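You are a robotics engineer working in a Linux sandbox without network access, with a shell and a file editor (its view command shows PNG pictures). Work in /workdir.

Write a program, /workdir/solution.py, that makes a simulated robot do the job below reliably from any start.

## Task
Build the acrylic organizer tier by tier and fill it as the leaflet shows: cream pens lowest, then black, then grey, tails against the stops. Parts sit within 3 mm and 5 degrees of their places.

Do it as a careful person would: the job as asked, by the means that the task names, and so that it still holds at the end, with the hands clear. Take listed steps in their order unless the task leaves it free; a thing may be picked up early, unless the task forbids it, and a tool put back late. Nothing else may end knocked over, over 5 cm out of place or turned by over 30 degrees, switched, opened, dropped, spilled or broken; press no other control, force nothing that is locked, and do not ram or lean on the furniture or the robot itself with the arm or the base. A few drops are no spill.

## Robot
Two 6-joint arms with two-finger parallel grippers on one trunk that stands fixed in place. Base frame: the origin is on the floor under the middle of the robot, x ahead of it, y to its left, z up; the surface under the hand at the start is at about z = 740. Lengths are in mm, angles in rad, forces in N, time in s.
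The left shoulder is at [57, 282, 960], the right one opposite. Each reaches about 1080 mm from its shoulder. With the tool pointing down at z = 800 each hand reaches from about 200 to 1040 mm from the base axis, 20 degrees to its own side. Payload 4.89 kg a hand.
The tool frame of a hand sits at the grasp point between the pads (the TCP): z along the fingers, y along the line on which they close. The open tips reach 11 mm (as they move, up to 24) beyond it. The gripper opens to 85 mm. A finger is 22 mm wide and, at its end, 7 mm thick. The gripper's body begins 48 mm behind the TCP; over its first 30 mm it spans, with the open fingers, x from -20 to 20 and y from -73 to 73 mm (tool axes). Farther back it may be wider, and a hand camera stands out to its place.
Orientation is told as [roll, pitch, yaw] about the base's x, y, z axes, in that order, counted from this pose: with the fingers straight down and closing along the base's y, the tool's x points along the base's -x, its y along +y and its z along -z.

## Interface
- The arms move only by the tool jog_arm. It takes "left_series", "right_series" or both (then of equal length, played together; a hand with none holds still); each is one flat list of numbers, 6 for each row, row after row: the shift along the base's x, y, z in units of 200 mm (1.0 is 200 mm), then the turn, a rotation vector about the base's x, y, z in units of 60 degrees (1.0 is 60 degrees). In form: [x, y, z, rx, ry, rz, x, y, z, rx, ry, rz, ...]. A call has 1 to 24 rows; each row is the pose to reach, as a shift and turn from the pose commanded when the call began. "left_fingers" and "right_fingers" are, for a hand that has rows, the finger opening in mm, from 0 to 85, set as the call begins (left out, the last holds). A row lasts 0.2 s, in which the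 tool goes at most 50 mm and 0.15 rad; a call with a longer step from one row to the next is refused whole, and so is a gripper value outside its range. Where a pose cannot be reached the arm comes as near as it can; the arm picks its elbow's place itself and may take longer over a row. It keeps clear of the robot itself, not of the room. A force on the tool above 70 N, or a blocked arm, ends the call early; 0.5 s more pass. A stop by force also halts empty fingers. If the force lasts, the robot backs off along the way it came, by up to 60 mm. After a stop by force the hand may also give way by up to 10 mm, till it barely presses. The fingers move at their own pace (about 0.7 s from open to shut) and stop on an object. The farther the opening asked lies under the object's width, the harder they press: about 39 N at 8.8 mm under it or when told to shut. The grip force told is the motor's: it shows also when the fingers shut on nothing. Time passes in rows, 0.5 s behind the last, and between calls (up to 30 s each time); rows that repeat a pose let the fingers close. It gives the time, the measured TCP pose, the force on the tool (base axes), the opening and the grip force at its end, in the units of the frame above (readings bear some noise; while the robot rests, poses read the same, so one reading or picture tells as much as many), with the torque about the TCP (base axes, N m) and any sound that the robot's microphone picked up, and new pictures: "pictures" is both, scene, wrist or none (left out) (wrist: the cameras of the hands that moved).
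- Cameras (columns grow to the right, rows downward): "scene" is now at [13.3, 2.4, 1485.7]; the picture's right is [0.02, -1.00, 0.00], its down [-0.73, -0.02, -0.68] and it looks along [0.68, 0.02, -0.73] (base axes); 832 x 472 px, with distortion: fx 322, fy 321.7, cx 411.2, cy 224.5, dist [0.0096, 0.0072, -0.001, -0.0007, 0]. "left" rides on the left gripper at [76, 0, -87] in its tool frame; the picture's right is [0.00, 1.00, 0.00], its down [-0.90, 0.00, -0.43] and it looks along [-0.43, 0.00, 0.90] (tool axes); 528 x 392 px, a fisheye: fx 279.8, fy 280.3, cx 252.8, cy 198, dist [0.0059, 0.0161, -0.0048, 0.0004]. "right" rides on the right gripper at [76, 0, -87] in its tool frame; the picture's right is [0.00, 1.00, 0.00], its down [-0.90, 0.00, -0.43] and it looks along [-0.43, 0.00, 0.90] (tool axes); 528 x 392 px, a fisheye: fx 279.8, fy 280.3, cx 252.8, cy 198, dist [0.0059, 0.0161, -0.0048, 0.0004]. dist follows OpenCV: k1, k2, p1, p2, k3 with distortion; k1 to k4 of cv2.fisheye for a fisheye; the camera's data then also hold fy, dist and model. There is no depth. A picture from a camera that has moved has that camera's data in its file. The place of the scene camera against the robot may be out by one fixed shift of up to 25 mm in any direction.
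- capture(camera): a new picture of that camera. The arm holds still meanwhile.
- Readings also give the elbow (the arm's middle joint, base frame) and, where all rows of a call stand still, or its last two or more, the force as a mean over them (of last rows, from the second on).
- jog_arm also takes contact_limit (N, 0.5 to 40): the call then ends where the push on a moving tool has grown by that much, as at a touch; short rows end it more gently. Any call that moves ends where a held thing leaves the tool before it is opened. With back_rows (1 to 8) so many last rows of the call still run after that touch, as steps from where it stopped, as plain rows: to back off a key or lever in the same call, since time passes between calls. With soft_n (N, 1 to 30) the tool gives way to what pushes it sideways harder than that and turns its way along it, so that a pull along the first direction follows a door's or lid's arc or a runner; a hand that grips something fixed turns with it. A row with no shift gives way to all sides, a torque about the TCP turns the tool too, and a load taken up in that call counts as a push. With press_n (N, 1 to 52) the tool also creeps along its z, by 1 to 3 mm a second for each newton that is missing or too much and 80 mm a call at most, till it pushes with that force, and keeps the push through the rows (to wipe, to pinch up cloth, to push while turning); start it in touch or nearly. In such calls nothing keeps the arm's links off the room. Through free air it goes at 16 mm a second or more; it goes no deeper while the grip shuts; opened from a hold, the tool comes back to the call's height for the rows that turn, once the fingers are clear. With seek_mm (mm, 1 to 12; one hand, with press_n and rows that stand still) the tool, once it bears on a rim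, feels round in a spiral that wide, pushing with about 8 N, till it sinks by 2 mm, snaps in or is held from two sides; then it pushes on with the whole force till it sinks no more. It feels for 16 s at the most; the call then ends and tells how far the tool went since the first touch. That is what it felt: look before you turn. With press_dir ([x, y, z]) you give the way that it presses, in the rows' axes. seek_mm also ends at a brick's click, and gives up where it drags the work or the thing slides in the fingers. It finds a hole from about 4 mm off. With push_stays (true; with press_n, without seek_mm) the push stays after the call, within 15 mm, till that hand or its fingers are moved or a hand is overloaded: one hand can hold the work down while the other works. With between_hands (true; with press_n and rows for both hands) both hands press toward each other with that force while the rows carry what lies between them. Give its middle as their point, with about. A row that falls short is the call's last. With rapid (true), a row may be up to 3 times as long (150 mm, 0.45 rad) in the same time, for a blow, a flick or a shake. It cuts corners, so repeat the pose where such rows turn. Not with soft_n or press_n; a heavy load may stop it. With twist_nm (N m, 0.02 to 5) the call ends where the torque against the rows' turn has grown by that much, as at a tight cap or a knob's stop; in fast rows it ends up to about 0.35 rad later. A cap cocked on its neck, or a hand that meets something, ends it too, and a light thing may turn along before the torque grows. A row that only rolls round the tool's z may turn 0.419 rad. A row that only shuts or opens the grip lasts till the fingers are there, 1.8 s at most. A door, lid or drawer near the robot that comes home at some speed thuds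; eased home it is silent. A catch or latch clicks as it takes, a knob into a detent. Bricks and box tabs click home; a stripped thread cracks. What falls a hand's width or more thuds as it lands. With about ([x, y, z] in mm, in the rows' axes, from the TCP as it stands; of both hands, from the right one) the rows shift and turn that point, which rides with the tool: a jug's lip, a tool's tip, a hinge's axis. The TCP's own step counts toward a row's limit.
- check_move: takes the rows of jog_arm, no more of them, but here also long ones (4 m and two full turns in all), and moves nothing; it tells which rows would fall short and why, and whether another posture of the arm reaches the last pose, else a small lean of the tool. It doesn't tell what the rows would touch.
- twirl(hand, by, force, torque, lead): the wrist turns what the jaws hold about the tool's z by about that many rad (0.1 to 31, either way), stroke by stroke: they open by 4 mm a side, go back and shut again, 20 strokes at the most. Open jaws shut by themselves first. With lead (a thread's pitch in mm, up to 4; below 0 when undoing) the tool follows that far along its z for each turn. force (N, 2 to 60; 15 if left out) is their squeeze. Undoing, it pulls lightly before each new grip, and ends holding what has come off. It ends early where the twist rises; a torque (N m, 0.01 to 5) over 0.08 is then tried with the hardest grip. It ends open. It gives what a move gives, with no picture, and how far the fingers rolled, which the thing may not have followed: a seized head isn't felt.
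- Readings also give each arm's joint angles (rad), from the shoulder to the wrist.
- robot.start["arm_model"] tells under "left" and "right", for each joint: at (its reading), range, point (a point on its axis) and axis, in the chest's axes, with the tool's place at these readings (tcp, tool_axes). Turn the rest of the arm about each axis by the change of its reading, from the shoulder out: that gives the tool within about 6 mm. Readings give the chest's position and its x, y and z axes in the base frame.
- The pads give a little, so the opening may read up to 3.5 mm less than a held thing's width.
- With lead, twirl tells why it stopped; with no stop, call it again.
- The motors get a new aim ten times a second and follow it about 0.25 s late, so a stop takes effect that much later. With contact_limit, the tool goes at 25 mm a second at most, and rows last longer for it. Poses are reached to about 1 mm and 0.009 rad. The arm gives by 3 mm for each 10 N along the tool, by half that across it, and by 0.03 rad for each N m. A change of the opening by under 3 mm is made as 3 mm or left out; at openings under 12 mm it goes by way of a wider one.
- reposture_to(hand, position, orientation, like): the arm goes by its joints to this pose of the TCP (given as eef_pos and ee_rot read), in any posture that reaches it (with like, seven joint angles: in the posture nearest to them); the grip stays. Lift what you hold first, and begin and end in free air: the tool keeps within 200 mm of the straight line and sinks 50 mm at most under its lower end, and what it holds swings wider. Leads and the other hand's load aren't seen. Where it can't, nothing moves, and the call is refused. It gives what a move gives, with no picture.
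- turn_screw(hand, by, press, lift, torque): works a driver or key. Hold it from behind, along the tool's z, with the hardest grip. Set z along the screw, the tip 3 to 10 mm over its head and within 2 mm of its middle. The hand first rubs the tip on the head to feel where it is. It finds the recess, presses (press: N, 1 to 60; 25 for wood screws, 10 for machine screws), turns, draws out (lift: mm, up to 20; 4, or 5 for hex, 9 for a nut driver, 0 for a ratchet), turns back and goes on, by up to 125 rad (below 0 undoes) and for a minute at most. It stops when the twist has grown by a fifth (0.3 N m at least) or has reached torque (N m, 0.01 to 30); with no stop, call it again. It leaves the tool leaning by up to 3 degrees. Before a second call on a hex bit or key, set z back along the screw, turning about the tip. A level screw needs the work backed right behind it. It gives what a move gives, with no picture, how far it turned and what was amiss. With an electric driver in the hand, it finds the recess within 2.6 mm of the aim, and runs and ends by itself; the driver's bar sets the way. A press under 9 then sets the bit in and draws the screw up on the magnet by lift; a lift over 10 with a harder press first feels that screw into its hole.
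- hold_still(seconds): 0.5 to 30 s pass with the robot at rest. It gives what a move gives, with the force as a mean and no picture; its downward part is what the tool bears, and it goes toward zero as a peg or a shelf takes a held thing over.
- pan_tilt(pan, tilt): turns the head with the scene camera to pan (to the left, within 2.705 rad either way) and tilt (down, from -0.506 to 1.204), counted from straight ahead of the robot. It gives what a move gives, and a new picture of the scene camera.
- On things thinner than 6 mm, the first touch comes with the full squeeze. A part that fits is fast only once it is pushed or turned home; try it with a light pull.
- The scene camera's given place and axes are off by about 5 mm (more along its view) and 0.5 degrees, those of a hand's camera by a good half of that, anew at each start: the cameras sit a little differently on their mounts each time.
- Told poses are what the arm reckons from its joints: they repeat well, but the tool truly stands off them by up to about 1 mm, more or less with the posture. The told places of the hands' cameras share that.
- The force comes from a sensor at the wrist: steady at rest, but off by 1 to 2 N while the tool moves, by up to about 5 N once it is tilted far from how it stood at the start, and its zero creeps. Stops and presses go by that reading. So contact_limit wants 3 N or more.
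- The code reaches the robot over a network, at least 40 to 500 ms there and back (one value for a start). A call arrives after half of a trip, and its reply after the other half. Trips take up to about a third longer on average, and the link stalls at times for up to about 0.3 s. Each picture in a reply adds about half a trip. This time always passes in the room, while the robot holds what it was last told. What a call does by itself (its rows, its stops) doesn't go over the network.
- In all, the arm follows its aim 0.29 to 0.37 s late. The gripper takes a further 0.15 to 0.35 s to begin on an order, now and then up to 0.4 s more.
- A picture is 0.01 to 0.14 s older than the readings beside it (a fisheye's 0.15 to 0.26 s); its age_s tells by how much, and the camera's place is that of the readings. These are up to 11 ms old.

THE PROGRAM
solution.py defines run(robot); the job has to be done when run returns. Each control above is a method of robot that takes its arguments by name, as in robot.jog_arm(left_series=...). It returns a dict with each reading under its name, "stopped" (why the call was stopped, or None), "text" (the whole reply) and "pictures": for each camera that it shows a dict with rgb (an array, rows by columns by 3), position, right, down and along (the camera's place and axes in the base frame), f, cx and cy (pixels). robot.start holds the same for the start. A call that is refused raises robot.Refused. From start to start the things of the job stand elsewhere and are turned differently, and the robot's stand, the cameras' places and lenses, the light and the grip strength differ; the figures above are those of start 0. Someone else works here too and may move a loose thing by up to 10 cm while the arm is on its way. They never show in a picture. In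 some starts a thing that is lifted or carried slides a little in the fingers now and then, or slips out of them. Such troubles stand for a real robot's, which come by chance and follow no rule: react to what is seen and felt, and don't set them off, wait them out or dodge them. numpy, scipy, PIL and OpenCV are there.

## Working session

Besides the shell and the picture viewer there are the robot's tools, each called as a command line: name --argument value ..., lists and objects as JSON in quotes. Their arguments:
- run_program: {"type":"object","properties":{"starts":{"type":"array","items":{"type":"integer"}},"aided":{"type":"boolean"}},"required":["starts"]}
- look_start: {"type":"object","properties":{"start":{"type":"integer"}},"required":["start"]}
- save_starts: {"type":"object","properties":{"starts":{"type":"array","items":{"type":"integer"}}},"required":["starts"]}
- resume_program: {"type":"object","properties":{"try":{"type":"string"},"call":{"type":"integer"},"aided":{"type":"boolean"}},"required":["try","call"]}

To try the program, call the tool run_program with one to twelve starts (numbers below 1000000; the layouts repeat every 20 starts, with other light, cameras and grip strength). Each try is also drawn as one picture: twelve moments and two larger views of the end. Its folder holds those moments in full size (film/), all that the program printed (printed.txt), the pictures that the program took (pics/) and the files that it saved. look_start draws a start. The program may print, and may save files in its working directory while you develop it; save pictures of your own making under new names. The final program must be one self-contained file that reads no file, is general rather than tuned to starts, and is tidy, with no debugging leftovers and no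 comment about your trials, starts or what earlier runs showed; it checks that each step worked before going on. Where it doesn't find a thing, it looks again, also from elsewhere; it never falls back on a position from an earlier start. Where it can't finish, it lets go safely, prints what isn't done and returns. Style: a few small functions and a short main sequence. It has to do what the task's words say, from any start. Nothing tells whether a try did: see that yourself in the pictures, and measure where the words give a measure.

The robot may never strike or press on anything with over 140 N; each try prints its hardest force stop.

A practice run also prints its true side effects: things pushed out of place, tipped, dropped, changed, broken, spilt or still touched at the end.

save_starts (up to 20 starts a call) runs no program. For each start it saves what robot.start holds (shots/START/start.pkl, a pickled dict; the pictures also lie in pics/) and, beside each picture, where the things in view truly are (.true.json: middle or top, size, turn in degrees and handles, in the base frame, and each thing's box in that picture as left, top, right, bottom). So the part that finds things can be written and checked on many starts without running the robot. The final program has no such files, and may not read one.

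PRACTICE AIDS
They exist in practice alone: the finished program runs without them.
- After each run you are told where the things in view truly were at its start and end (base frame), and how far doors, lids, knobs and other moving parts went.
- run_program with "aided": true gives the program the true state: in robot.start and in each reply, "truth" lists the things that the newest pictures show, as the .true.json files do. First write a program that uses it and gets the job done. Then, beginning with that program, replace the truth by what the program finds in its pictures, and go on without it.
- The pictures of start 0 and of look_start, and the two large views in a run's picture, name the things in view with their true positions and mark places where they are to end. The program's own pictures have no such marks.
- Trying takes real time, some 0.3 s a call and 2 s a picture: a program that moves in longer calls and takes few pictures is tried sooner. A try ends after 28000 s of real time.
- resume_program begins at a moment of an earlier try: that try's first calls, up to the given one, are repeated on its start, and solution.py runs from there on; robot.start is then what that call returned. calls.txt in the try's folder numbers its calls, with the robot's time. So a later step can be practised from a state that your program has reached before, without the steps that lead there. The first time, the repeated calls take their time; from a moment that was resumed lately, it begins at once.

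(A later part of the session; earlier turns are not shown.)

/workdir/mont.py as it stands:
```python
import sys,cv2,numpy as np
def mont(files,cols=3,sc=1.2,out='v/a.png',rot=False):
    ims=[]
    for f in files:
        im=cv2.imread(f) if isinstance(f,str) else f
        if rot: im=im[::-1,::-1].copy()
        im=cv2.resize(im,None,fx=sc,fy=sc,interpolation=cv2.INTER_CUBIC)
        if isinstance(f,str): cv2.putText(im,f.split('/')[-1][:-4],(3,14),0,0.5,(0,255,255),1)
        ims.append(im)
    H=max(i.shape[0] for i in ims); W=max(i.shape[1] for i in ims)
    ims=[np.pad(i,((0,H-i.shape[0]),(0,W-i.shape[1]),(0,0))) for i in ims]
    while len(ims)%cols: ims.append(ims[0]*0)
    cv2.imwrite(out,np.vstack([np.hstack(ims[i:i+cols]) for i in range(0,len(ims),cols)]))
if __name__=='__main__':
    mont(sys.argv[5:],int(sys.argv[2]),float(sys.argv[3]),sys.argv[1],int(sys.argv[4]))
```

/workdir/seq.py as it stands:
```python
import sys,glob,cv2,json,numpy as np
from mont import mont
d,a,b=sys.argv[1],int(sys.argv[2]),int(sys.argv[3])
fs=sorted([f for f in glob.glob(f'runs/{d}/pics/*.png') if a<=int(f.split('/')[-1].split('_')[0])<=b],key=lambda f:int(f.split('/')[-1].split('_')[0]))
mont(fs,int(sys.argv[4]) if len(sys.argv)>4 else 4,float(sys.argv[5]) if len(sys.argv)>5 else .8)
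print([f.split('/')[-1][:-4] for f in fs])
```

run_program --starts '[6016,6017,6018,6019,6020,6021,6022,6023,6024,6025,6026,6027]'

```text
start 6016: the program ran to its end; ended at 1158 s after 553 calls; force stops 0; side effects: none; picture: runs/025_start6016/film.png
truly, at the start (base frame, mm): organizer base middle [644.0, 68.0, 760.0], turned -22.0 degrees; sign pen middle [561.0, -184.0, 756.0], turned 85.0 degrees; sign pen middle [724.0, -115.0, 756.0], turned -95.0 degrees; sign pen middle [711.0, -255.0, 756.0], turned 85.0 degrees; sign pen middle [566.0, -128.0, 756.0], turned 85.0 degrees; acrylic riser middle [558.0, 309.0, 769.0], turned -86.0 degrees; acrylic riser middle [694.0, 319.0, 769.0], turned -86.0 degrees; acrylic pen rest middle [551.0, 417.0, 757.0], turned -86.0 degrees; technical pen middle [569.0, -101.0, 756.0], turned 85.0 degrees; technical pen middle [719.0, -171.0, 756.0], turned 85.0 degrees; technical pen middle [559.0, -212.0, 756.0], turned -95.0 degrees; technical pen middle [714.0, -227.0, 756.0], turned 85.0 degrees; acrylic riser middle [561.0, 273.0, 769.0], turned -86.0 degrees; acrylic riser middle [696.0, 283.0, 769.0], turned -86.0 degrees; acrylic pen rest middle [686.0, 426.0, 757.0], turned -86.0 degrees; calligraphy pen middle [564.0, -156.0, 756.0], turned 85.0 degrees
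truly, at the end (base frame, mm): organizer base middle [644.0, 68.0, 760.0], turned -22.0 degrees; sign pen middle [648.0, 46.0, 776.0], turned 159.0 degrees; sign pen middle [624.0, 55.0, 776.0], turned 159.0 degrees; sign pen middle [674.0, 36.0, 776.0], turned 159.0 degrees; sign pen middle [600.0, 66.0, 776.0], turned 160.0 degrees; acrylic riser middle [578.0, 93.0, 825.0], turned 158.0 degrees; acrylic riser middle [708.0, 42.0, 825.0], turned 158.0 degrees; acrylic pen rest middle [643.0, 68.0, 851.0], turned -22.0 degrees; technical pen middle [601.0, 65.0, 818.0], turned 156.0 degrees; technical pen middle [624.0, 55.0, 818.0], turned 157.0 degrees; technical pen middle [648.0, 45.0, 818.0], turned 159.0 degrees; technical pen middle [673.0, 36.0, 818.0], turned 158.0 degrees; acrylic riser middle [579.0, 93.0, 783.0], turned 158.0 degrees; acrylic riser middle [709.0, 42.0, 783.0], turned 158.0 degrees; acrylic pen rest middle [644.0, 68.0, 809.0], turned -22.0 degrees; calligraphy pen middle [624.0, 55.0, 860.0], turned 160.0 degrees

start 6017: the program ran to its end; ended at 1115 s after 585 calls; force stops 0; side effects: none; picture: runs/025_start6017/film.png
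truly, at the start (base frame, mm): organizer base middle [616.0, 74.0, 760.0], turned 137.0 degrees; sign pen middle [622.0, -187.0, 756.0], turned 90.0 degrees; sign pen middle [778.0, -103.0, 756.0], turned -90.0 degrees; sign pen middle [778.0, -243.0, 756.0], turned 90.0 degrees; sign pen middle [622.0, -131.0, 756.0], turned 90.0 degrees; acrylic riser middle [628.0, 308.0, 769.0], turned -86.0 degrees; acrylic riser middle [763.0, 318.0, 769.0], turned -86.0 degrees; acrylic pen rest middle [620.0, 416.0, 757.0], turned -86.0 degrees; technical pen middle [622.0, -103.0, 756.0], turned 90.0 degrees; technical pen middle [778.0, -159.0, 756.0], turned 90.0 degrees; technical pen middle [622.0, -215.0, 756.0], turned -90.0 degrees; technical pen middle [778.0, -215.0, 756.0], turned 90.0 degrees; acrylic riser middle [630.0, 272.0, 769.0], turned -86.0 degrees; acrylic riser middle [766.0, 282.0, 769.0], turned -86.0 degrees; acrylic pen rest middle [756.0, 426.0, 757.0], turned -86.0 degrees; calligraphy pen middle [622.0, -159.0, 756.0], turned 90.0 degrees
truly, at the end (base frame, mm): organizer base middle [616.0, 73.0, 760.0], turned 136.0 degrees; sign pen middle [620.0, 95.0, 776.0], turned -43.0 degrees; sign pen middle [639.0, 77.0, 776.0], turned -43.0 degrees; sign pen middle [600.0, 113.0, 776.0], turned -44.0 degrees; sign pen middle [658.0, 59.0, 776.0], turned -42.0 degrees; acrylic riser middle [566.0, 120.0, 783.0], turned -43.0 degrees; acrylic riser middle [565.0, 120.0, 825.0], turned -43.0 degrees; acrylic pen rest middle [616.0, 72.0, 809.0], turned 137.0 degrees; technical pen middle [657.0, 58.0, 818.0], turned -44.0 degrees; technical pen middle [638.0, 76.0, 818.0], turned -44.0 degrees; technical pen middle [620.0, 94.0, 818.0], turned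 -41.0 degrees; technical pen middle [600.0, 112.0, 818.0], turned -44.0 degrees; acrylic riser middle [667.0, 24.0, 783.0], turned -43.0 degrees; acrylic riser middle [667.0, 24.0, 825.0], turned -43.0 degrees; acrylic pen rest middle [616.0, 71.0, 851.0], turned 137.0 degrees; calligraphy pen middle [657.0, 59.0, 860.0], turned -43.0 degrees

start 6018: the program ran to its end; ended at 1304 s after 692 calls; force stops 0; side effects: none; picture: runs/025_start6018/film.png
truly, at the start (base frame, mm): organizer base middle [695.0, 167.0, 760.0], turned 149.0 degrees; sign pen middle [549.0, -123.0, 756.0], turned 90.0 degrees; sign pen middle [705.0, -41.0, 756.0], turned -90.0 degrees; sign pen middle [704.0, -181.0, 756.0], turned 90.0 degrees; sign pen middle [549.0, -67.0, 756.0], turned 90.0 degrees; acrylic riser middle [556.0, 417.0, 769.0], turned -94.0 degrees; acrylic riser middle [692.0, 409.0, 769.0], turned -94.0 degrees; acrylic pen rest middle [563.0, 525.0, 757.0], turned -94.0 degrees; technical pen middle [549.0, -39.0, 756.0], turned 90.0 degrees; technical pen middle [705.0, -97.0, 756.0], turned 90.0 degrees; technical pen middle [549.0, -151.0, 756.0], turned -90.0 degrees; technical pen middle [705.0, -153.0, 756.0], turned 90.0 degrees; acrylic riser middle [554.0, 381.0, 769.0], turned -94.0 degrees; acrylic riser middle [690.0, 373.0, 769.0], turned -94.0 degrees; acrylic pen rest middle [699.0, 516.0, 757.0], turned -94.0 degrees; calligraphy pen middle [549.0, -95.0, 756.0], turned 90.0 degrees
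truly, at the end (base frame, mm): organizer base middle [695.0, 167.0, 760.0], turned 149.0 degrees; sign pen middle [671.0, 202.0, 776.0], turned -31.0 degrees; sign pen middle [738.0, 162.0, 776.0], turned -30.0 degrees; sign pen middle [694.0, 189.0, 776.0], turned -27.0 degrees; sign pen middle [716.0, 176.0, 776.0], turned -29.0 degrees; acrylic riser middle [635.0, 201.0, 825.0], turned -30.0 degrees; acrylic riser middle [635.0, 202.0, 783.0], turned -30.0 degrees; acrylic pen rest middle [695.0, 165.0, 851.0], turned 150.0 degrees; technical pen middle [715.0, 175.0, 818.0], turned -28.0 degrees; technical pen middle [737.0, 162.0, 818.0], turned -31.0 degrees; technical pen middle [670.0, 201.0, 818.0], turned -30.0 degrees; technical pen middle [693.0, 188.0, 818.0], turned -28.0 degrees; acrylic riser middle [755.0, 130.0, 825.0], turned -30.0 degrees; acrylic riser middle [755.0, 131.0, 783.0], turned -30.0 degrees; acrylic pen rest middle [695.0, 166.0, 809.0], turned 150.0 degrees; calligraphy pen middle [715.0, 174.0, 860.0], turned -28.0 degrees

start 6019: the program ran to its end; ended at 1517 s after 688 calls; force stops 0; side effects: none; picture: runs/025_start6019/film.png
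truly, at the start (base frame, mm): organizer base middle [561.0, 198.0, 760.0], turned -172.0 degrees; sign pen middle [501.0, -99.0, 756.0], turned 89.0 degrees; sign pen middle [658.0, -17.0, 756.0], turned -91.0 degrees; sign pen middle [657.0, -157.0, 756.0], turned 89.0 degrees; sign pen middle [502.0, -43.0, 756.0], turned 89.0 degrees; acrylic riser middle [527.0, 417.0, 769.0], turned -90.0 degrees; acrylic riser middle [663.0, 417.0, 769.0], turned -90.0 degrees; acrylic pen rest middle [527.0, 525.0, 757.0], turned -90.0 degrees; technical pen middle [502.0, -15.0, 756.0], turned 89.0 degrees; technical pen middle [658.0, -73.0, 756.0], turned 89.0 degrees; technical pen middle [501.0, -127.0, 756.0], turned -91.0 degrees; technical pen middle [657.0, -129.0, 756.0], turned 89.0 degrees; acrylic riser middle [527.0, 381.0, 769.0], turned -90.0 degrees; acrylic riser middle [663.0, 381.0, 769.0], turned -90.0 degrees; acrylic pen rest middle [663.0, 525.0, 757.0], turned -90.0 degrees; calligraphy pen middle [502.0, -71.0, 756.0], turned 89.0 degrees
truly, at the end (base frame, mm): organizer base middle [562.0, 197.0, 760.0], turned -172.0 degrees; sign pen middle [573.0, 218.0, 776.0], turned 9.0 degrees; sign pen middle [548.0, 214.0, 776.0], turned 8.0 degrees; sign pen middle [522.0, 210.0, 776.0], turned 9.0 degrees; sign pen middle [598.0, 221.0, 776.0], turned 8.0 degrees; acrylic riser middle [633.0, 207.0, 825.0], turned 8.0 degrees; acrylic riser middle [493.0, 187.0, 825.0], turned 8.0 degrees; acrylic pen rest middle [563.0, 196.0, 851.0], turned -172.0 degrees; technical pen middle [600.0, 220.0, 818.0], turned 8.0 degrees; technical pen middle [574.0, 217.0, 818.0], turned 8.0 degrees; technical pen middle [549.0, 213.0, 818.0], turned 10.0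 degrees; technical pen middle [522.0, 209.0, 818.0], turned 8.0 degrees; acrylic riser middle [632.0, 207.0, 783.0], turned 8.0 degrees; acrylic riser middle [494.0, 187.0, 783.0], turned 8.0 degrees; acrylic pen rest middle [563.0, 197.0, 809.0], turned -172.0 degrees; calligraphy pen middle [572.0, 216.0, 860.0], turned 12.0 degrees

start 6020: the program ran to its end; ended at 1508 s after 741 calls; force stops 0; side effects: none; picture: runs/025_start6020/film.png
truly, at the start (base frame, mm): organizer base middle [698.0, 79.0, 760.0], turned -180.0 degrees; sign pen middle [610.0, -244.0, 756.0], turned 92.0 degrees; sign pen middle [762.0, -154.0, 756.0], turned -88.0 degrees; sign pen middle [768.0, -293.0, 756.0], turned 92.0 degrees; sign pen middle [607.0, -188.0, 756.0], turned 92.0 degrees; acrylic riser middle [613.0, 272.0, 769.0], turned -91.0 degrees; acrylic riser middle [749.0, 268.0, 769.0], turned -91.0 degrees; acrylic pen rest middle [616.0, 380.0, 757.0], turned -91.0 degrees; technical pen middle [606.0, -160.0, 756.0], turned 92.0 degrees; technical pen middle [764.0, -210.0, 756.0], turned 92.0 degrees; technical pen middle [611.0, -272.0, 756.0], turned -88.0 degrees; technical pen middle [767.0, -265.0, 756.0], turned 92.0 degrees; acrylic riser middle [612.0, 236.0, 769.0], turned -91.0 degrees; acrylic riser middle [748.0, 232.0, 769.0], turned -91.0 degrees; acrylic pen rest middle [752.0, 376.0, 757.0], turned -91.0 degrees; calligraphy pen middle [608.0, -216.0, 756.0], turned 92.0 degrees
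truly, at the end (base frame, mm): organizer base middle [699.0, 79.0, 760.0], turned 180.0 degrees; sign pen middle [687.0, 98.0, 776.0], turned 2.0 degrees; sign pen middle [739.0, 98.0, 776.0], turned 1.0 degrees; sign pen middle [661.0, 98.0, 776.0], turned 0.0 degrees; sign pen middle [713.0, 98.0, 776.0], turned 0.0 degrees; acrylic riser middle [630.0, 78.0, 825.0], turned 0.0 degrees; acrylic riser middle [770.0, 79.0, 825.0], turned 0.0 degrees; acrylic pen rest middle [700.0, 78.0, 851.0], turned -180.0 degrees; technical pen middle [739.0, 96.0, 818.0], turned 1.0 degrees; technical pen middle [712.0, 96.0, 818.0], turned 0.0 degrees; technical pen middle [661.0, 97.0, 818.0], turned 0.0 degrees; technical pen middle [687.0, 96.0, 818.0], turned -2.0 degrees; acrylic riser middle [770.0, 79.0, 783.0], turned 0.0 degrees; acrylic riser middle [629.0, 79.0, 783.0], turned 0.0 degrees; acrylic pen rest middle [700.0, 78.0, 809.0], turned 180.0 degrees; calligraphy pen middle [739.0, 96.0, 860.0], turned -1.0 degrees

start 6021: the program ran to its end; ended at 1028 s after 414 calls; force stops 0; side effects: none; picture: runs/025_start6021/film.png
truly, at the start (base frame, mm): organizer base middle [506.0, 180.0, 760.0], turned 23.0 degrees; sign pen middle [450.0, -131.0, 756.0], turned 87.0 degrees; sign pen middle [610.0, -56.0, 756.0], turned -93.0 degrees; sign pen middle [602.0, -196.0, 756.0], turned 87.0 degrees; sign pen middle [453.0, -75.0, 756.0], turned 87.0 degrees; acrylic riser middle [482.0, 411.0, 769.0], turned -89.0 degrees; acrylic riser middle [618.0, 412.0, 769.0], turned -89.0 degrees; acrylic pen rest middle [481.0, 519.0, 757.0], turned -89.0 degrees; technical pen middle [455.0, -47.0, 756.0], turned 87.0 degrees; technical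 pen middle [607.0, -112.0, 756.0], turned 87.0 degrees; technical pen middle [448.0, -159.0, 756.0], turned -93.0 degrees; technical pen middle [604.0, -168.0, 756.0], turned 87.0 degrees; acrylic riser middle [483.0, 375.0, 769.0], turned -89.0 degrees; acrylic riser middle [619.0, 376.0, 769.0], turned -89.0 degrees; acrylic pen rest middle [617.0, 520.0, 757.0], turned -89.0 degrees; calligraphy pen middle [451.0, -103.0, 756.0], turned 87.0 degrees
truly, at the end (base frame, mm): organizer base middle [505.0, 180.0, 760.0], turned 23.0 degrees; sign pen middle [524.0, 168.0, 776.0], turned -154.0 degrees; sign pen middle [500.0, 157.0, 776.0], turned -155.0 degrees; sign pen middle [549.0, 178.0, 776.0], turned -156.0 degrees; sign pen middle [476.0, 147.0, 776.0], turned -156.0 degrees; acrylic riser middle [482.0, 411.0, 769.0], turned -89.0 degrees; acrylic riser middle [618.0, 412.0, 769.0], turned -89.0 degrees; acrylic pen rest middle [482.0, 519.0, 757.0], turned -90.0 degrees; technical pen middle [455.0, -46.0, 756.0], turned 87.0 degrees; technical pen middle [607.0, -112.0, 756.0], turned 87.0 degrees; technical pen middle [448.0, -159.0, 756.0], turned -93.0 degrees; technical pen middle [604.0, -168.0, 756.0], turned 87.0 degrees; acrylic riser middle [441.0, 152.0, 783.0], turned -157.0 degrees; acrylic riser middle [570.0, 207.0, 783.0], turned -157.0 degrees; acrylic pen rest middle [505.0, 179.0, 809.0], turned 23.0 degrees; calligraphy pen middle [451.0, -102.0, 756.0], turned 87.0 degrees
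Stopped: the base was not found.
Not done: acrylic pen rest at [ 0.  0. 56.] on the base.
Not done: black pen at [-39. -19.  78.] on the base.
Not done: black pen at [-13. -19.  78.] on the base.
Not done: black pen at [ 13. -19.  78.] on the base.
Not done: black pen at [ 39. -19.  78.] on the base.
Not done: acrylic riser at [-70.   0.  60.] on the base.
Not done: acrylic riser at [70.  0. 60.] on the base.
Not done: acrylic pen rest at [ 0.  0. 98.] on the base.
Not done: grey pen at [-39. -19. 120.] on the base.
Not done: grey pen at [-13. -19. 120.] on the base.
Not done: grey pen at [ 13. -19. 120.] on the base.
Not done: grey pen at [ 39. -19. 120.] on the base.
Not done: wood rail at [-70.   0. 102.] on the base.
Not done: wood rail at [ 70.   0. 102.] on the base.

start 6022: the program ran to its end; ended at 1612 s after 596 calls; force stops 0; side effects: none; picture: runs/025_start6022/film.png
truly, at the start (base frame, mm): organizer base middle [587.0, 101.0, 760.0], turned -104.0 degrees; sign pen middle [508.0, -144.0, 756.0], turned 82.0 degrees; sign pen middle [674.0, -81.0, 756.0], turned -98.0 degrees; sign pen middle [655.0, -220.0, 756.0], turned 82.0 degrees; sign pen middle [515.0, -88.0, 756.0], turned 82.0 degrees; acrylic riser middle [539.0, 364.0, 769.0], turned -90.0 degrees; acrylic riser middle [675.0, 364.0, 769.0], turned -90.0 degrees; acrylic pen rest middle [539.0, 472.0, 757.0], turned -90.0 degrees; technical pen middle [519.0, -60.0, 756.0], turned 82.0 degrees; technical pen middle [666.0, -137.0, 756.0], turned 82.0 degrees; technical pen middle [504.0, -171.0, 756.0], turned -98.0 degrees; technical pen middle [659.0, -192.0, 756.0], turned 82.0 degrees; acrylic riser middle [539.0, 328.0, 769.0], turned -90.0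 degrees; acrylic riser middle [675.0, 328.0, 769.0], turned -90.0 degrees; acrylic pen rest middle [675.0, 472.0, 757.0], turned -90.0 degrees; calligraphy pen middle [512.0, -116.0, 756.0], turned 82.0 degrees
truly, at the end (base frame, mm): organizer base middle [589.0, 105.0, 760.0], turned -103.0 degrees; sign pen middle [568.0, 97.0, 776.0], turned 80.0 degrees; sign pen middle [574.0, 122.0, 776.0], turned 79.0 degrees; sign pen middle [562.0, 72.0, 776.0], turned 78.0 degrees; sign pen middle [580.0, 148.0, 776.0], turned 79.0 degrees; acrylic riser middle [606.0, 174.0, 825.0], turned -103.0 degrees; acrylic riser middle [574.0, 37.0, 825.0], turned -103.0 degrees; acrylic pen rest middle [590.0, 106.0, 851.0], turned -103.0 degrees; technical pen middle [581.0, 147.0, 818.0], turned 79.0 degrees; technical pen middle [575.0, 122.0, 818.0], turned 79.0 degrees; technical pen middle [563.0, 71.0, 818.0], turned 78.0 degrees; technical pen middle [569.0, 97.0, 818.0], turned 77.0 degrees; acrylic riser middle [605.0, 173.0, 783.0], turned -103.0 degrees; acrylic riser middle [573.0, 37.0, 783.0], turned -103.0 degrees; acrylic pen rest middle [590.0, 105.0, 809.0], turned -103.0 degrees; calligraphy pen middle [581.0, 147.0, 860.0], turned 79.0 degrees
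Stopped: the base was not found.
Not done: acrylic pen rest at [ 0.  0. 98.] on the base.
Not done: wood rail at [-70.   0. 102.] on the base.
Not done: wood rail at [ 70.   0. 102.] on the base.

start 6023: the program ran to its end; ended at 1096 s after 588 calls; force stops 0; side effects: none; picture: runs/025_start6023/film.png
truly, at the start (base frame, mm): organizer base middle [476.0, 123.0, 760.0], turned -76.0 degrees; sign pen middle [452.0, -169.0, 756.0], turned 86.0 degrees; sign pen middle [613.0, -96.0, 756.0], turned -94.0 degrees; sign pen middle [603.0, -236.0, 756.0], turned 86.0 degrees; sign pen middle [456.0, -113.0, 756.0], turned 86.0 degrees; acrylic riser middle [456.0, 377.0, 769.0], turned -95.0 degrees; acrylic riser middle [591.0, 364.0, 769.0], turned -95.0 degrees; acrylic pen rest middle [465.0, 484.0, 757.0], turned -95.0 degrees; technical pen middle [458.0, -85.0, 756.0], turned 86.0 degrees; technical pen middle [609.0, -152.0, 756.0], turned 86.0 degrees; technical pen middle [450.0, -197.0, 756.0], turned -94.0 degrees; technical pen middle [605.0, -208.0, 756.0], turned 86.0 degrees; acrylic riser middle [452.0, 341.0, 769.0], turned -95.0 degrees; acrylic riser middle [588.0, 329.0, 769.0], turned -95.0 degrees; acrylic pen rest middle [601.0, 472.0, 757.0], turned -95.0 degrees; calligraphy pen middle [454.0, -141.0, 756.0], turned 86.0 degrees
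truly, at the end (base frame, mm): organizer base middle [476.0, 124.0, 760.0], turned -76.0 degrees; sign pen middle [461.0, 108.0, 776.0], turned 105.0 degrees; sign pen middle [455.0, 133.0, 776.0], turned 103.0 degrees; sign pen middle [468.0, 82.0, 776.0], turned 104.0 degrees; sign pen middle [449.0, 158.0, 776.0], turned 104.0 degrees; acrylic riser middle [494.0, 57.0, 825.0], turned 105.0 degrees; acrylic riser middle [460.0, 193.0, 825.0], turned 104.0 degrees; acrylic pen rest middle [477.0, 125.0, 809.0], turned -76.0 degrees; technical pen middle [450.0, 158.0, 818.0], turned 103.0 degrees; technical pen middle [456.0, 133.0, 818.0], turned 105.0 degrees; technical pen middle [462.0, 109.0, 818.0], turned 107.0 degrees; technical pen middle [468.0, 83.0, 818.0], turned 104.0 degrees; acrylic riser middle [460.0, 192.0, 783.0], turned 104.0 degrees; acrylic riser middle [493.0, 57.0, 783.0], turned 104.0 degrees; acrylic pen rest middle [477.0, 125.0, 851.0], turned -76.0 degrees; calligraphy pen middle [450.0, 158.0, 860.0], turned 103.0 degrees

start 6024: the program ran to its end; ended at 1156 s after 553 calls; force stops 0; side effects: none; picture: runs/025_start6024/film.png
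truly, at the start (base frame, mm): organizer base middle [463.0, -33.0, 760.0], turned -34.0 degrees; sign pen middle [405.0, -325.0, 756.0], turned 89.0 degrees; sign pen middle [562.0, -243.0, 756.0], turned -91.0 degrees; sign pen middle [561.0, -383.0, 756.0], turned 89.0 degrees; sign pen middle [406.0, -269.0, 756.0], turned 89.0 degrees; acrylic riser middle [427.0, 217.0, 769.0], turned -90.0 degrees; acrylic riser middle [563.0, 217.0, 769.0], turned -90.0 degrees; acrylic pen rest middle [427.0, 325.0, 757.0], turned -90.0 degrees; technical pen middle [406.0, -241.0, 756.0], turned 89.0 degrees; technical pen middle [562.0, -299.0, 756.0], turned 89.0 degrees; technical pen middle [405.0, -353.0, 756.0], turned -91.0 degrees; technical pen middle [561.0, -355.0, 756.0], turned 89.0 degrees; acrylic riser middle [427.0, 181.0, 769.0], turned -90.0 degrees; acrylic riser middle [563.0, 181.0, 769.0], turned -90.0 degrees; acrylic pen rest middle [563.0, 325.0, 757.0], turned -90.0 degrees; calligraphy pen middle [406.0, -297.0, 756.0], turned 89.0 degrees
truly, at the end (base frame, mm): organizer base middle [464.0, -31.0, 760.0], turned -34.0 degrees; sign pen middle [464.0, -53.0, 776.0], turned 147.0 degrees; sign pen middle [442.0, -39.0, 776.0], turned 146.0 degrees; sign pen middle [486.0, -68.0, 776.0], turned 146.0 degrees; sign pen middle [421.0, -24.0, 776.0], turned 147.0 degrees; acrylic riser middle [522.0, -70.0, 783.0], turned 146.0 degrees; acrylic riser middle [522.0, -69.0, 825.0], turned 146.0 degrees; acrylic pen rest middle [464.0, -30.0, 809.0], turned -34.0 degrees; technical pen middle [422.0, -24.0, 818.0], turned 145.0 degrees; technical pen middle [443.0, -38.0, 818.0], turned 146.0 degrees; technical pen middle [464.0, -52.0, 818.0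], turned 150.0 degrees; technical pen middle [486.0, -67.0, 818.0], turned 145.0 degrees; acrylic riser middle [406.0, 9.0, 783.0], turned 146.0 degrees; acrylic riser middle [406.0, 9.0, 825.0], turned 146.0 degrees; acrylic pen rest middle [464.0, -29.0, 851.0], turned -34.0 degrees; calligraphy pen middle [422.0, -23.0, 860.0], turned 145.0 degrees

start 6025: the program ran to its end; ended at 1062 s after 553 calls; force stops 0; side effects: none; picture: runs/025_start6025/film.png
truly, at the start (base frame, mm): organizer base middle [666.0, 118.0, 760.0], turned -5.0 degrees; sign pen middle [511.0, -175.0, 756.0], turned 89.0 degrees; sign pen middle [669.0, -94.0, 756.0], turned -91.0 degrees; sign pen middle [666.0, -234.0, 756.0], turned 89.0 degrees; sign pen middle [512.0, -119.0, 756.0], turned 89.0 degrees; acrylic riser middle [542.0, 360.0, 769.0], turned -87.0 degrees; acrylic riser middle [678.0, 367.0, 769.0], turned -87.0 degrees; acrylic pen rest middle [537.0, 467.0, 757.0], turned -87.0 degrees; technical pen middle [513.0, -91.0, 756.0], turned 89.0 degrees; technical pen middle [668.0, -150.0, 756.0], turned 89.0 degrees; technical pen middle [510.0, -203.0, 756.0], turned -91.0 degrees; technical pen middle [666.0, -206.0, 756.0], turned 89.0 degrees; acrylic riser middle [544.0, 324.0, 769.0], turned -87.0 degrees; acrylic riser middle [680.0, 331.0, 769.0], turned -87.0 degrees; acrylic pen rest middle [673.0, 474.0, 757.0], turned -87.0 degrees; calligraphy pen middle [512.0, -147.0, 756.0], turned 89.0 degrees
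truly, at the end (base frame, mm): organizer base middle [666.0, 119.0, 760.0], turned -5.0 degrees; sign pen middle [677.0, 99.0, 776.0], turned 176.0 degrees; sign pen middle [625.0, 104.0, 776.0], turned 178.0 degrees; sign pen middle [703.0, 97.0, 776.0], turned 175.0 degrees; sign pen middle [651.0, 102.0, 776.0], turned 176.0 degrees; acrylic riser middle [595.0, 126.0, 825.0], turned 175.0 degrees; acrylic riser middle [735.0, 114.0, 825.0], turned 175.0 degrees; acrylic pen rest middle [665.0, 121.0, 851.0], turned -5.0 degrees; technical pen middle [624.0, 105.0, 818.0], turned 175.0 degrees; technical pen middle [650.0, 103.0, 818.0], turned 177.0 degrees; technical pen middle [702.0, 98.0, 818.0], turned 175.0 degrees; technical pen middle [676.0, 100.0, 818.0], turned 177.0 degrees; acrylic riser middle [596.0, 126.0, 783.0], turned 175.0 degrees; acrylic riser middle [735.0, 113.0, 783.0], turned 175.0 degrees; acrylic pen rest middle [665.0, 120.0, 809.0], turned -5.0 degrees; calligraphy pen middle [650.0, 103.0, 860.0], turned 177.0 degrees

start 6026: the program ran to its end; ended at 1247 s after 593 calls; force stops 0; side effects: none; picture: runs/025_start6026/film.png
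truly, at the start (base frame, mm): organizer base middle [568.0, 161.0, 760.0], turned -90.0 degrees; sign pen middle [498.0, -148.0, 756.0], turned 90.0 degrees; sign pen middle [654.0, -63.0, 756.0], turned -90.0 degrees; sign pen middle [655.0, -203.0, 756.0], turned 90.0 degrees; sign pen middle [498.0, -92.0, 756.0], turned 90.0 degrees; acrylic riser middle [527.0, 367.0, 769.0], turned -90.0 degrees; acrylic riser middle [663.0, 367.0, 769.0], turned -90.0 degrees; acrylic pen rest middle [527.0, 475.0, 757.0], turned -90.0 degrees; technical pen middle [498.0, -64.0, 756.0], turned 90.0 degrees; technical pen middle [654.0, -119.0, 756.0], turned 90.0 degrees; technical pen middle [499.0, -176.0, 756.0], turned -90.0 degrees; technical pen middle [655.0, -175.0, 756.0], turned 90.0 degrees; acrylic riser middle [527.0, 331.0, 769.0], turned -90.0 degrees; acrylic riser middle [663.0, 331.0, 769.0], turned -90.0 degrees; acrylic pen rest middle [663.0, 475.0, 757.0], turned -90.0 degrees; calligraphy pen middle [498.0, -120.0, 756.0], turned 90.0 degrees
truly, at the end (base frame, mm): organizer base middle [569.0, 162.0, 760.0], turned -90.0 degrees; sign pen middle [550.0, 176.0, 776.0], turned 90.0 degrees; sign pen middle [551.0, 123.0, 776.0], turned 91.0 degrees; sign pen middle [551.0, 150.0, 776.0], turned 91.0 degrees; sign pen middle [550.0, 201.0, 776.0], turned 91.0 degrees; acrylic riser middle [570.0, 233.0, 825.0], turned -90.0 degrees; acrylic riser middle [570.0, 93.0, 825.0], turned -90.0 degrees; acrylic pen rest middle [570.0, 164.0, 851.0], turned -90.0 degrees; technical pen middle [552.0, 202.0, 818.0], turned 89.0 degrees; technical pen middle [552.0, 176.0, 818.0], turned 90.0 degrees; technical pen middle [551.0, 124.0, 818.0], turned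 91.0 degrees; technical pen middle [552.0, 150.0, 818.0], turned 91.0 degrees; acrylic riser middle [569.0, 233.0, 783.0], turned -90.0 degrees; acrylic riser middle [570.0, 93.0, 783.0], turned -90.0 degrees; acrylic pen rest middle [570.0, 163.0, 809.0], turned -90.0 degrees; calligraphy pen middle [552.0, 203.0, 860.0], turned 93.0 degrees

start 6027: the program ran to its end; ended at 1241 s after 607 calls; force stops 0; side effects: none; picture: runs/025_start6027/film.png
truly, at the start (base frame, mm): organizer base middle [640.0, -13.0, 760.0], turned -105.0 degrees; sign pen middle [514.0, -310.0, 756.0], turned 88.0 degrees; sign pen middle [673.0, -231.0, 756.0], turned -92.0 degrees; sign pen middle [668.0, -371.0, 756.0], turned 88.0 degrees; sign pen middle [516.0, -254.0, 756.0], turned 88.0 degrees; acrylic riser middle [517.0, 208.0, 769.0], turned -87.0 degrees; acrylic riser middle [653.0, 215.0, 769.0], turned -87.0 degrees; acrylic pen rest middle [511.0, 315.0, 757.0], turned -87.0 degrees; technical pen middle [517.0, -226.0, 756.0], turned 88.0 degrees; technical pen middle [671.0, -287.0, 756.0], turned 88.0 degrees; technical pen middle [513.0, -338.0, 756.0], turned -92.0 degrees; technical pen middle [669.0, -343.0, 756.0], turned 88.0 degrees; acrylic riser middle [519.0, 172.0, 769.0], turned -87.0 degrees; acrylic riser middle [655.0, 180.0, 769.0], turned -87.0 degrees; acrylic pen rest middle [647.0, 323.0, 757.0], turned -87.0 degrees; calligraphy pen middle [515.0, -282.0, 756.0], turned 88.0 degrees
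truly, at the end (base frame, mm): organizer base middle [542.0, -12.0, 760.0], turned -102.0 degrees; sign pen middle [527.0, 5.0, 776.0], turned 78.0 degrees; sign pen middle [516.0, -46.0, 776.0], turned 77.0 degrees; sign pen middle [521.0, -20.0, 776.0], turned 79.0 degrees; sign pen middle [532.0, 31.0, 776.0], turned 79.0 degrees; acrylic riser middle [528.0, -80.0, 783.0], turned 78.0 degrees; acrylic riser middle [528.0, -80.0, 825.0], turned 77.0 degrees; acrylic pen rest middle [543.0, -11.0, 809.0], turned -102.0 degrees; technical pen middle [534.0, 31.0, 818.0], turned 77.0 degrees; technical pen middle [528.0, 6.0, 818.0], turned 78.0 degrees; technical pen middle [523.0, -19.0, 818.0], turned 78.0 degrees; technical pen middle [517.0, -45.0, 818.0], turned 79.0 degrees; acrylic riser middle [558.0, 57.0, 783.0], turned -102.0 degrees; acrylic riser middle [558.0, 57.0, 825.0], turned -102.0 degrees; acrylic pen rest middle [544.0, -11.0, 851.0], turned -102.0 degrees; calligraphy pen middle [534.0, 31.0, 860.0], turned 78.0 degrees
```

```bash
cd /workdir; ls runs/025_start6021/pics/*.png | xargs -n1 basename | sed 's/.png//' | tr '\n' ' '; echo; python3 seq.py 025_start6021 205 330 6 .6
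```

```text
000_left 000_right 000_scene 004_left 007_left 009_left 012_left 014_left 020_right 022_right 025_right 027_right 033_left 035_left 039_right 041_right 044_right 047_right 052_right 058_right 066_right 068_right 071_right 075_right 078_right 083_right 088_right 096_right 098_right 101_right 103_right 107_right 111_right 117_right 124_right 127_right 129_right 131_right 135_right 139_right 145_right 152_right 154_right 159_left 161_left 163_left 166_left 169_left 173_left 179_left 186_left 188_left 191_left 193_left 196_left 201_left 206_left 213_left 215_left 218_left 220_left 223_left 227_left 233_left 239_left 241_left 243_left 245_left 247_left 250_left 252_left 255_left 259_left 264_left 268_left 272_left 276_left 280_left 284_left 288_left 292_left 297_left 301_left 305_left 309_left 313_left 317_left 321_left 326_left 330_left 334_left 338_left 342_left 346_left 350_left 355_left 359_left 363_left 367_left 371_left 375_left 379_left 384_left 388_left 392_left 396_left 400_left 404_left 415_left 417_left 419_left 421_left 424_left 426_left 429_left 431_left 434_left 436_left 439_left 441_left 445_right 447_right 450_right 452_right 454_right 457_right 
['206_left', '213_left', '215_left', '218_left', '220_left', '223_left', '227_left', '233_left', '239_left', '241_left', '243_left', '245_left', '247_left', '250_left', '252_left', '255_left', '259_left', '264_left', '268_left', '272_left', '276_left', '280_left', '284_left', '288_left', '292_left', '297_left', '301_left', '305_left', '309_left', '313_left', '317_left', '321_left', '326_left', '330_left']
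```

View /workdir/v/a.png

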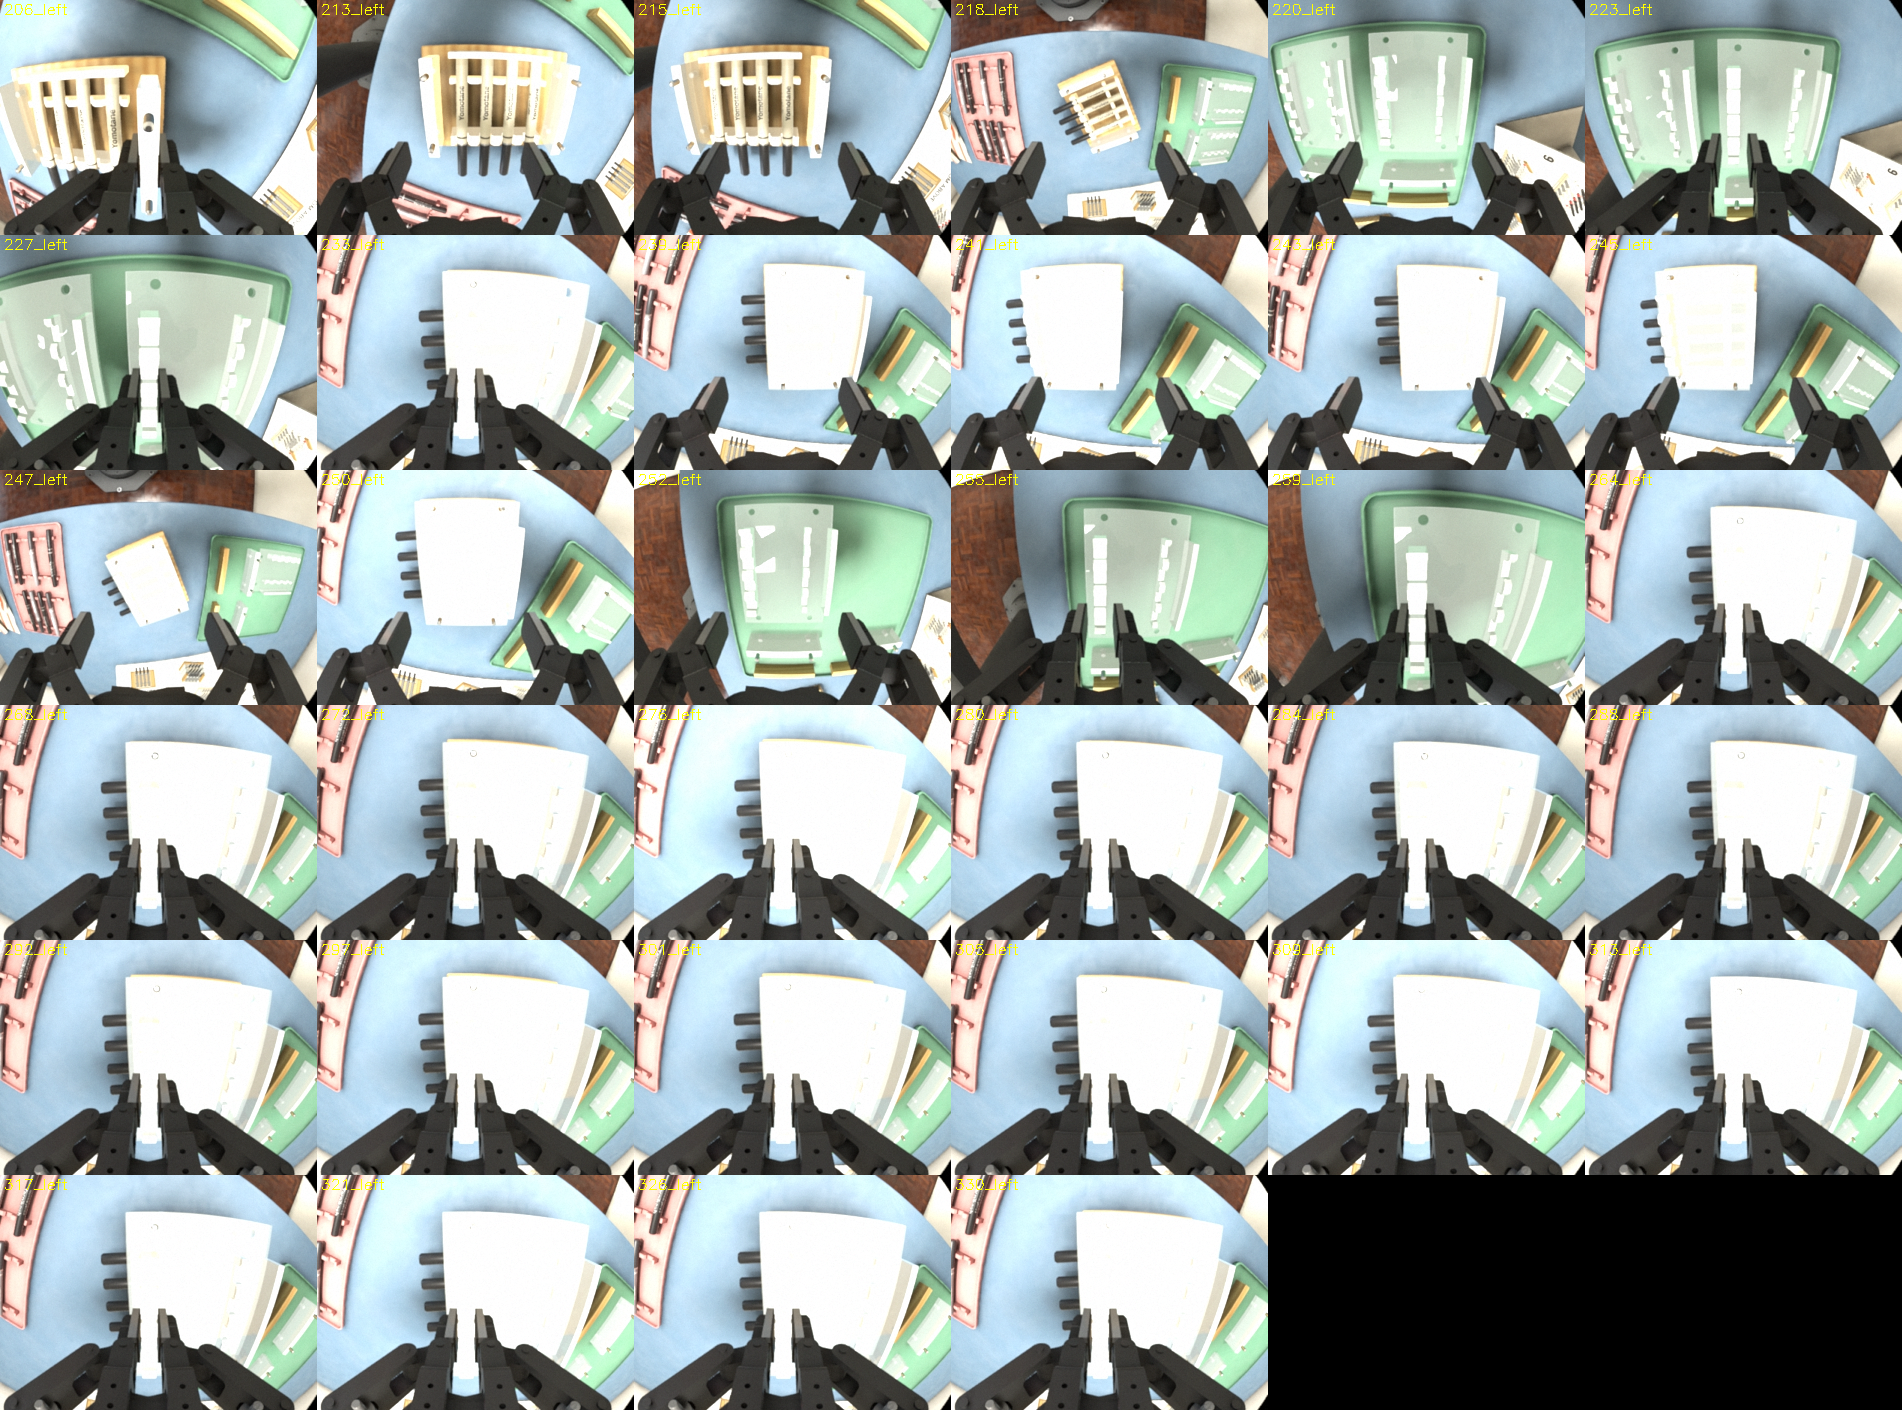

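```bash
cd /workdir && ls runs/025_start6022/pics/*.png | xargs -n1 basename | sed 's/.png//' | tr '\n' ' ' | tail -c 900; echo; python3 seq.py 025_start6022 500 640 7 .52
```

```text
7_left 359_left 361_left 364_left 368_left 374_left 381_left 383_left 385_left 387_left 390_left 395_left 400_left 407_left 409_left 411_left 413_left 416_left 421_left 426_left 432_left 434_left 436_left 440_right 442_right 444_right 447_right 451_right 456_right 463_right 465_right 467_right 470_right 473_right 477_right 483_right 490_right 492_right 496_right 498_right 501_right 505_right 510_right 517_right 519_right 522_right 524_right 527_right 531_right 536_right 543_right 545_right 547_right 549_right 552_right 555_left 558_left 560_left 564_right 566_right 568_right 571_left 573_left 576_left 579_right 581_right 583_right 585_right 587_right 590_right 592_right 594_right 596_right 600_left 602_left 604_left 607_right 609_right 612_right 614_right 616_right 618_right 620_right 623_right 625_right 628_left 630_left 632_left 636_right 638_right 640_right 643_left 645_left 648_left 
['501_right', '505_right', '510_right', '517_right', '519_right', '522_right', '524_right', '527_right', '531_right', '536_right', '543_right', '545_right', '547_right', '549_right', '552_right', '555_left', '558_left', '560_left', '564_right', '566_right', '568_right', '571_left', '573_left', '576_left', '579_right', '581_right', '583_right', '585_right', '587_right', '590_right', '592_right', '594_right', '596_right', '600_left', '602_left', '604_left', '607_right', '609_right', '612_right', '614_right', '616_right', '618_right', '620_right', '623_right', '625_right', '628_left', '630_left', '632_left', '636_right', '638_right', '640_right']
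```

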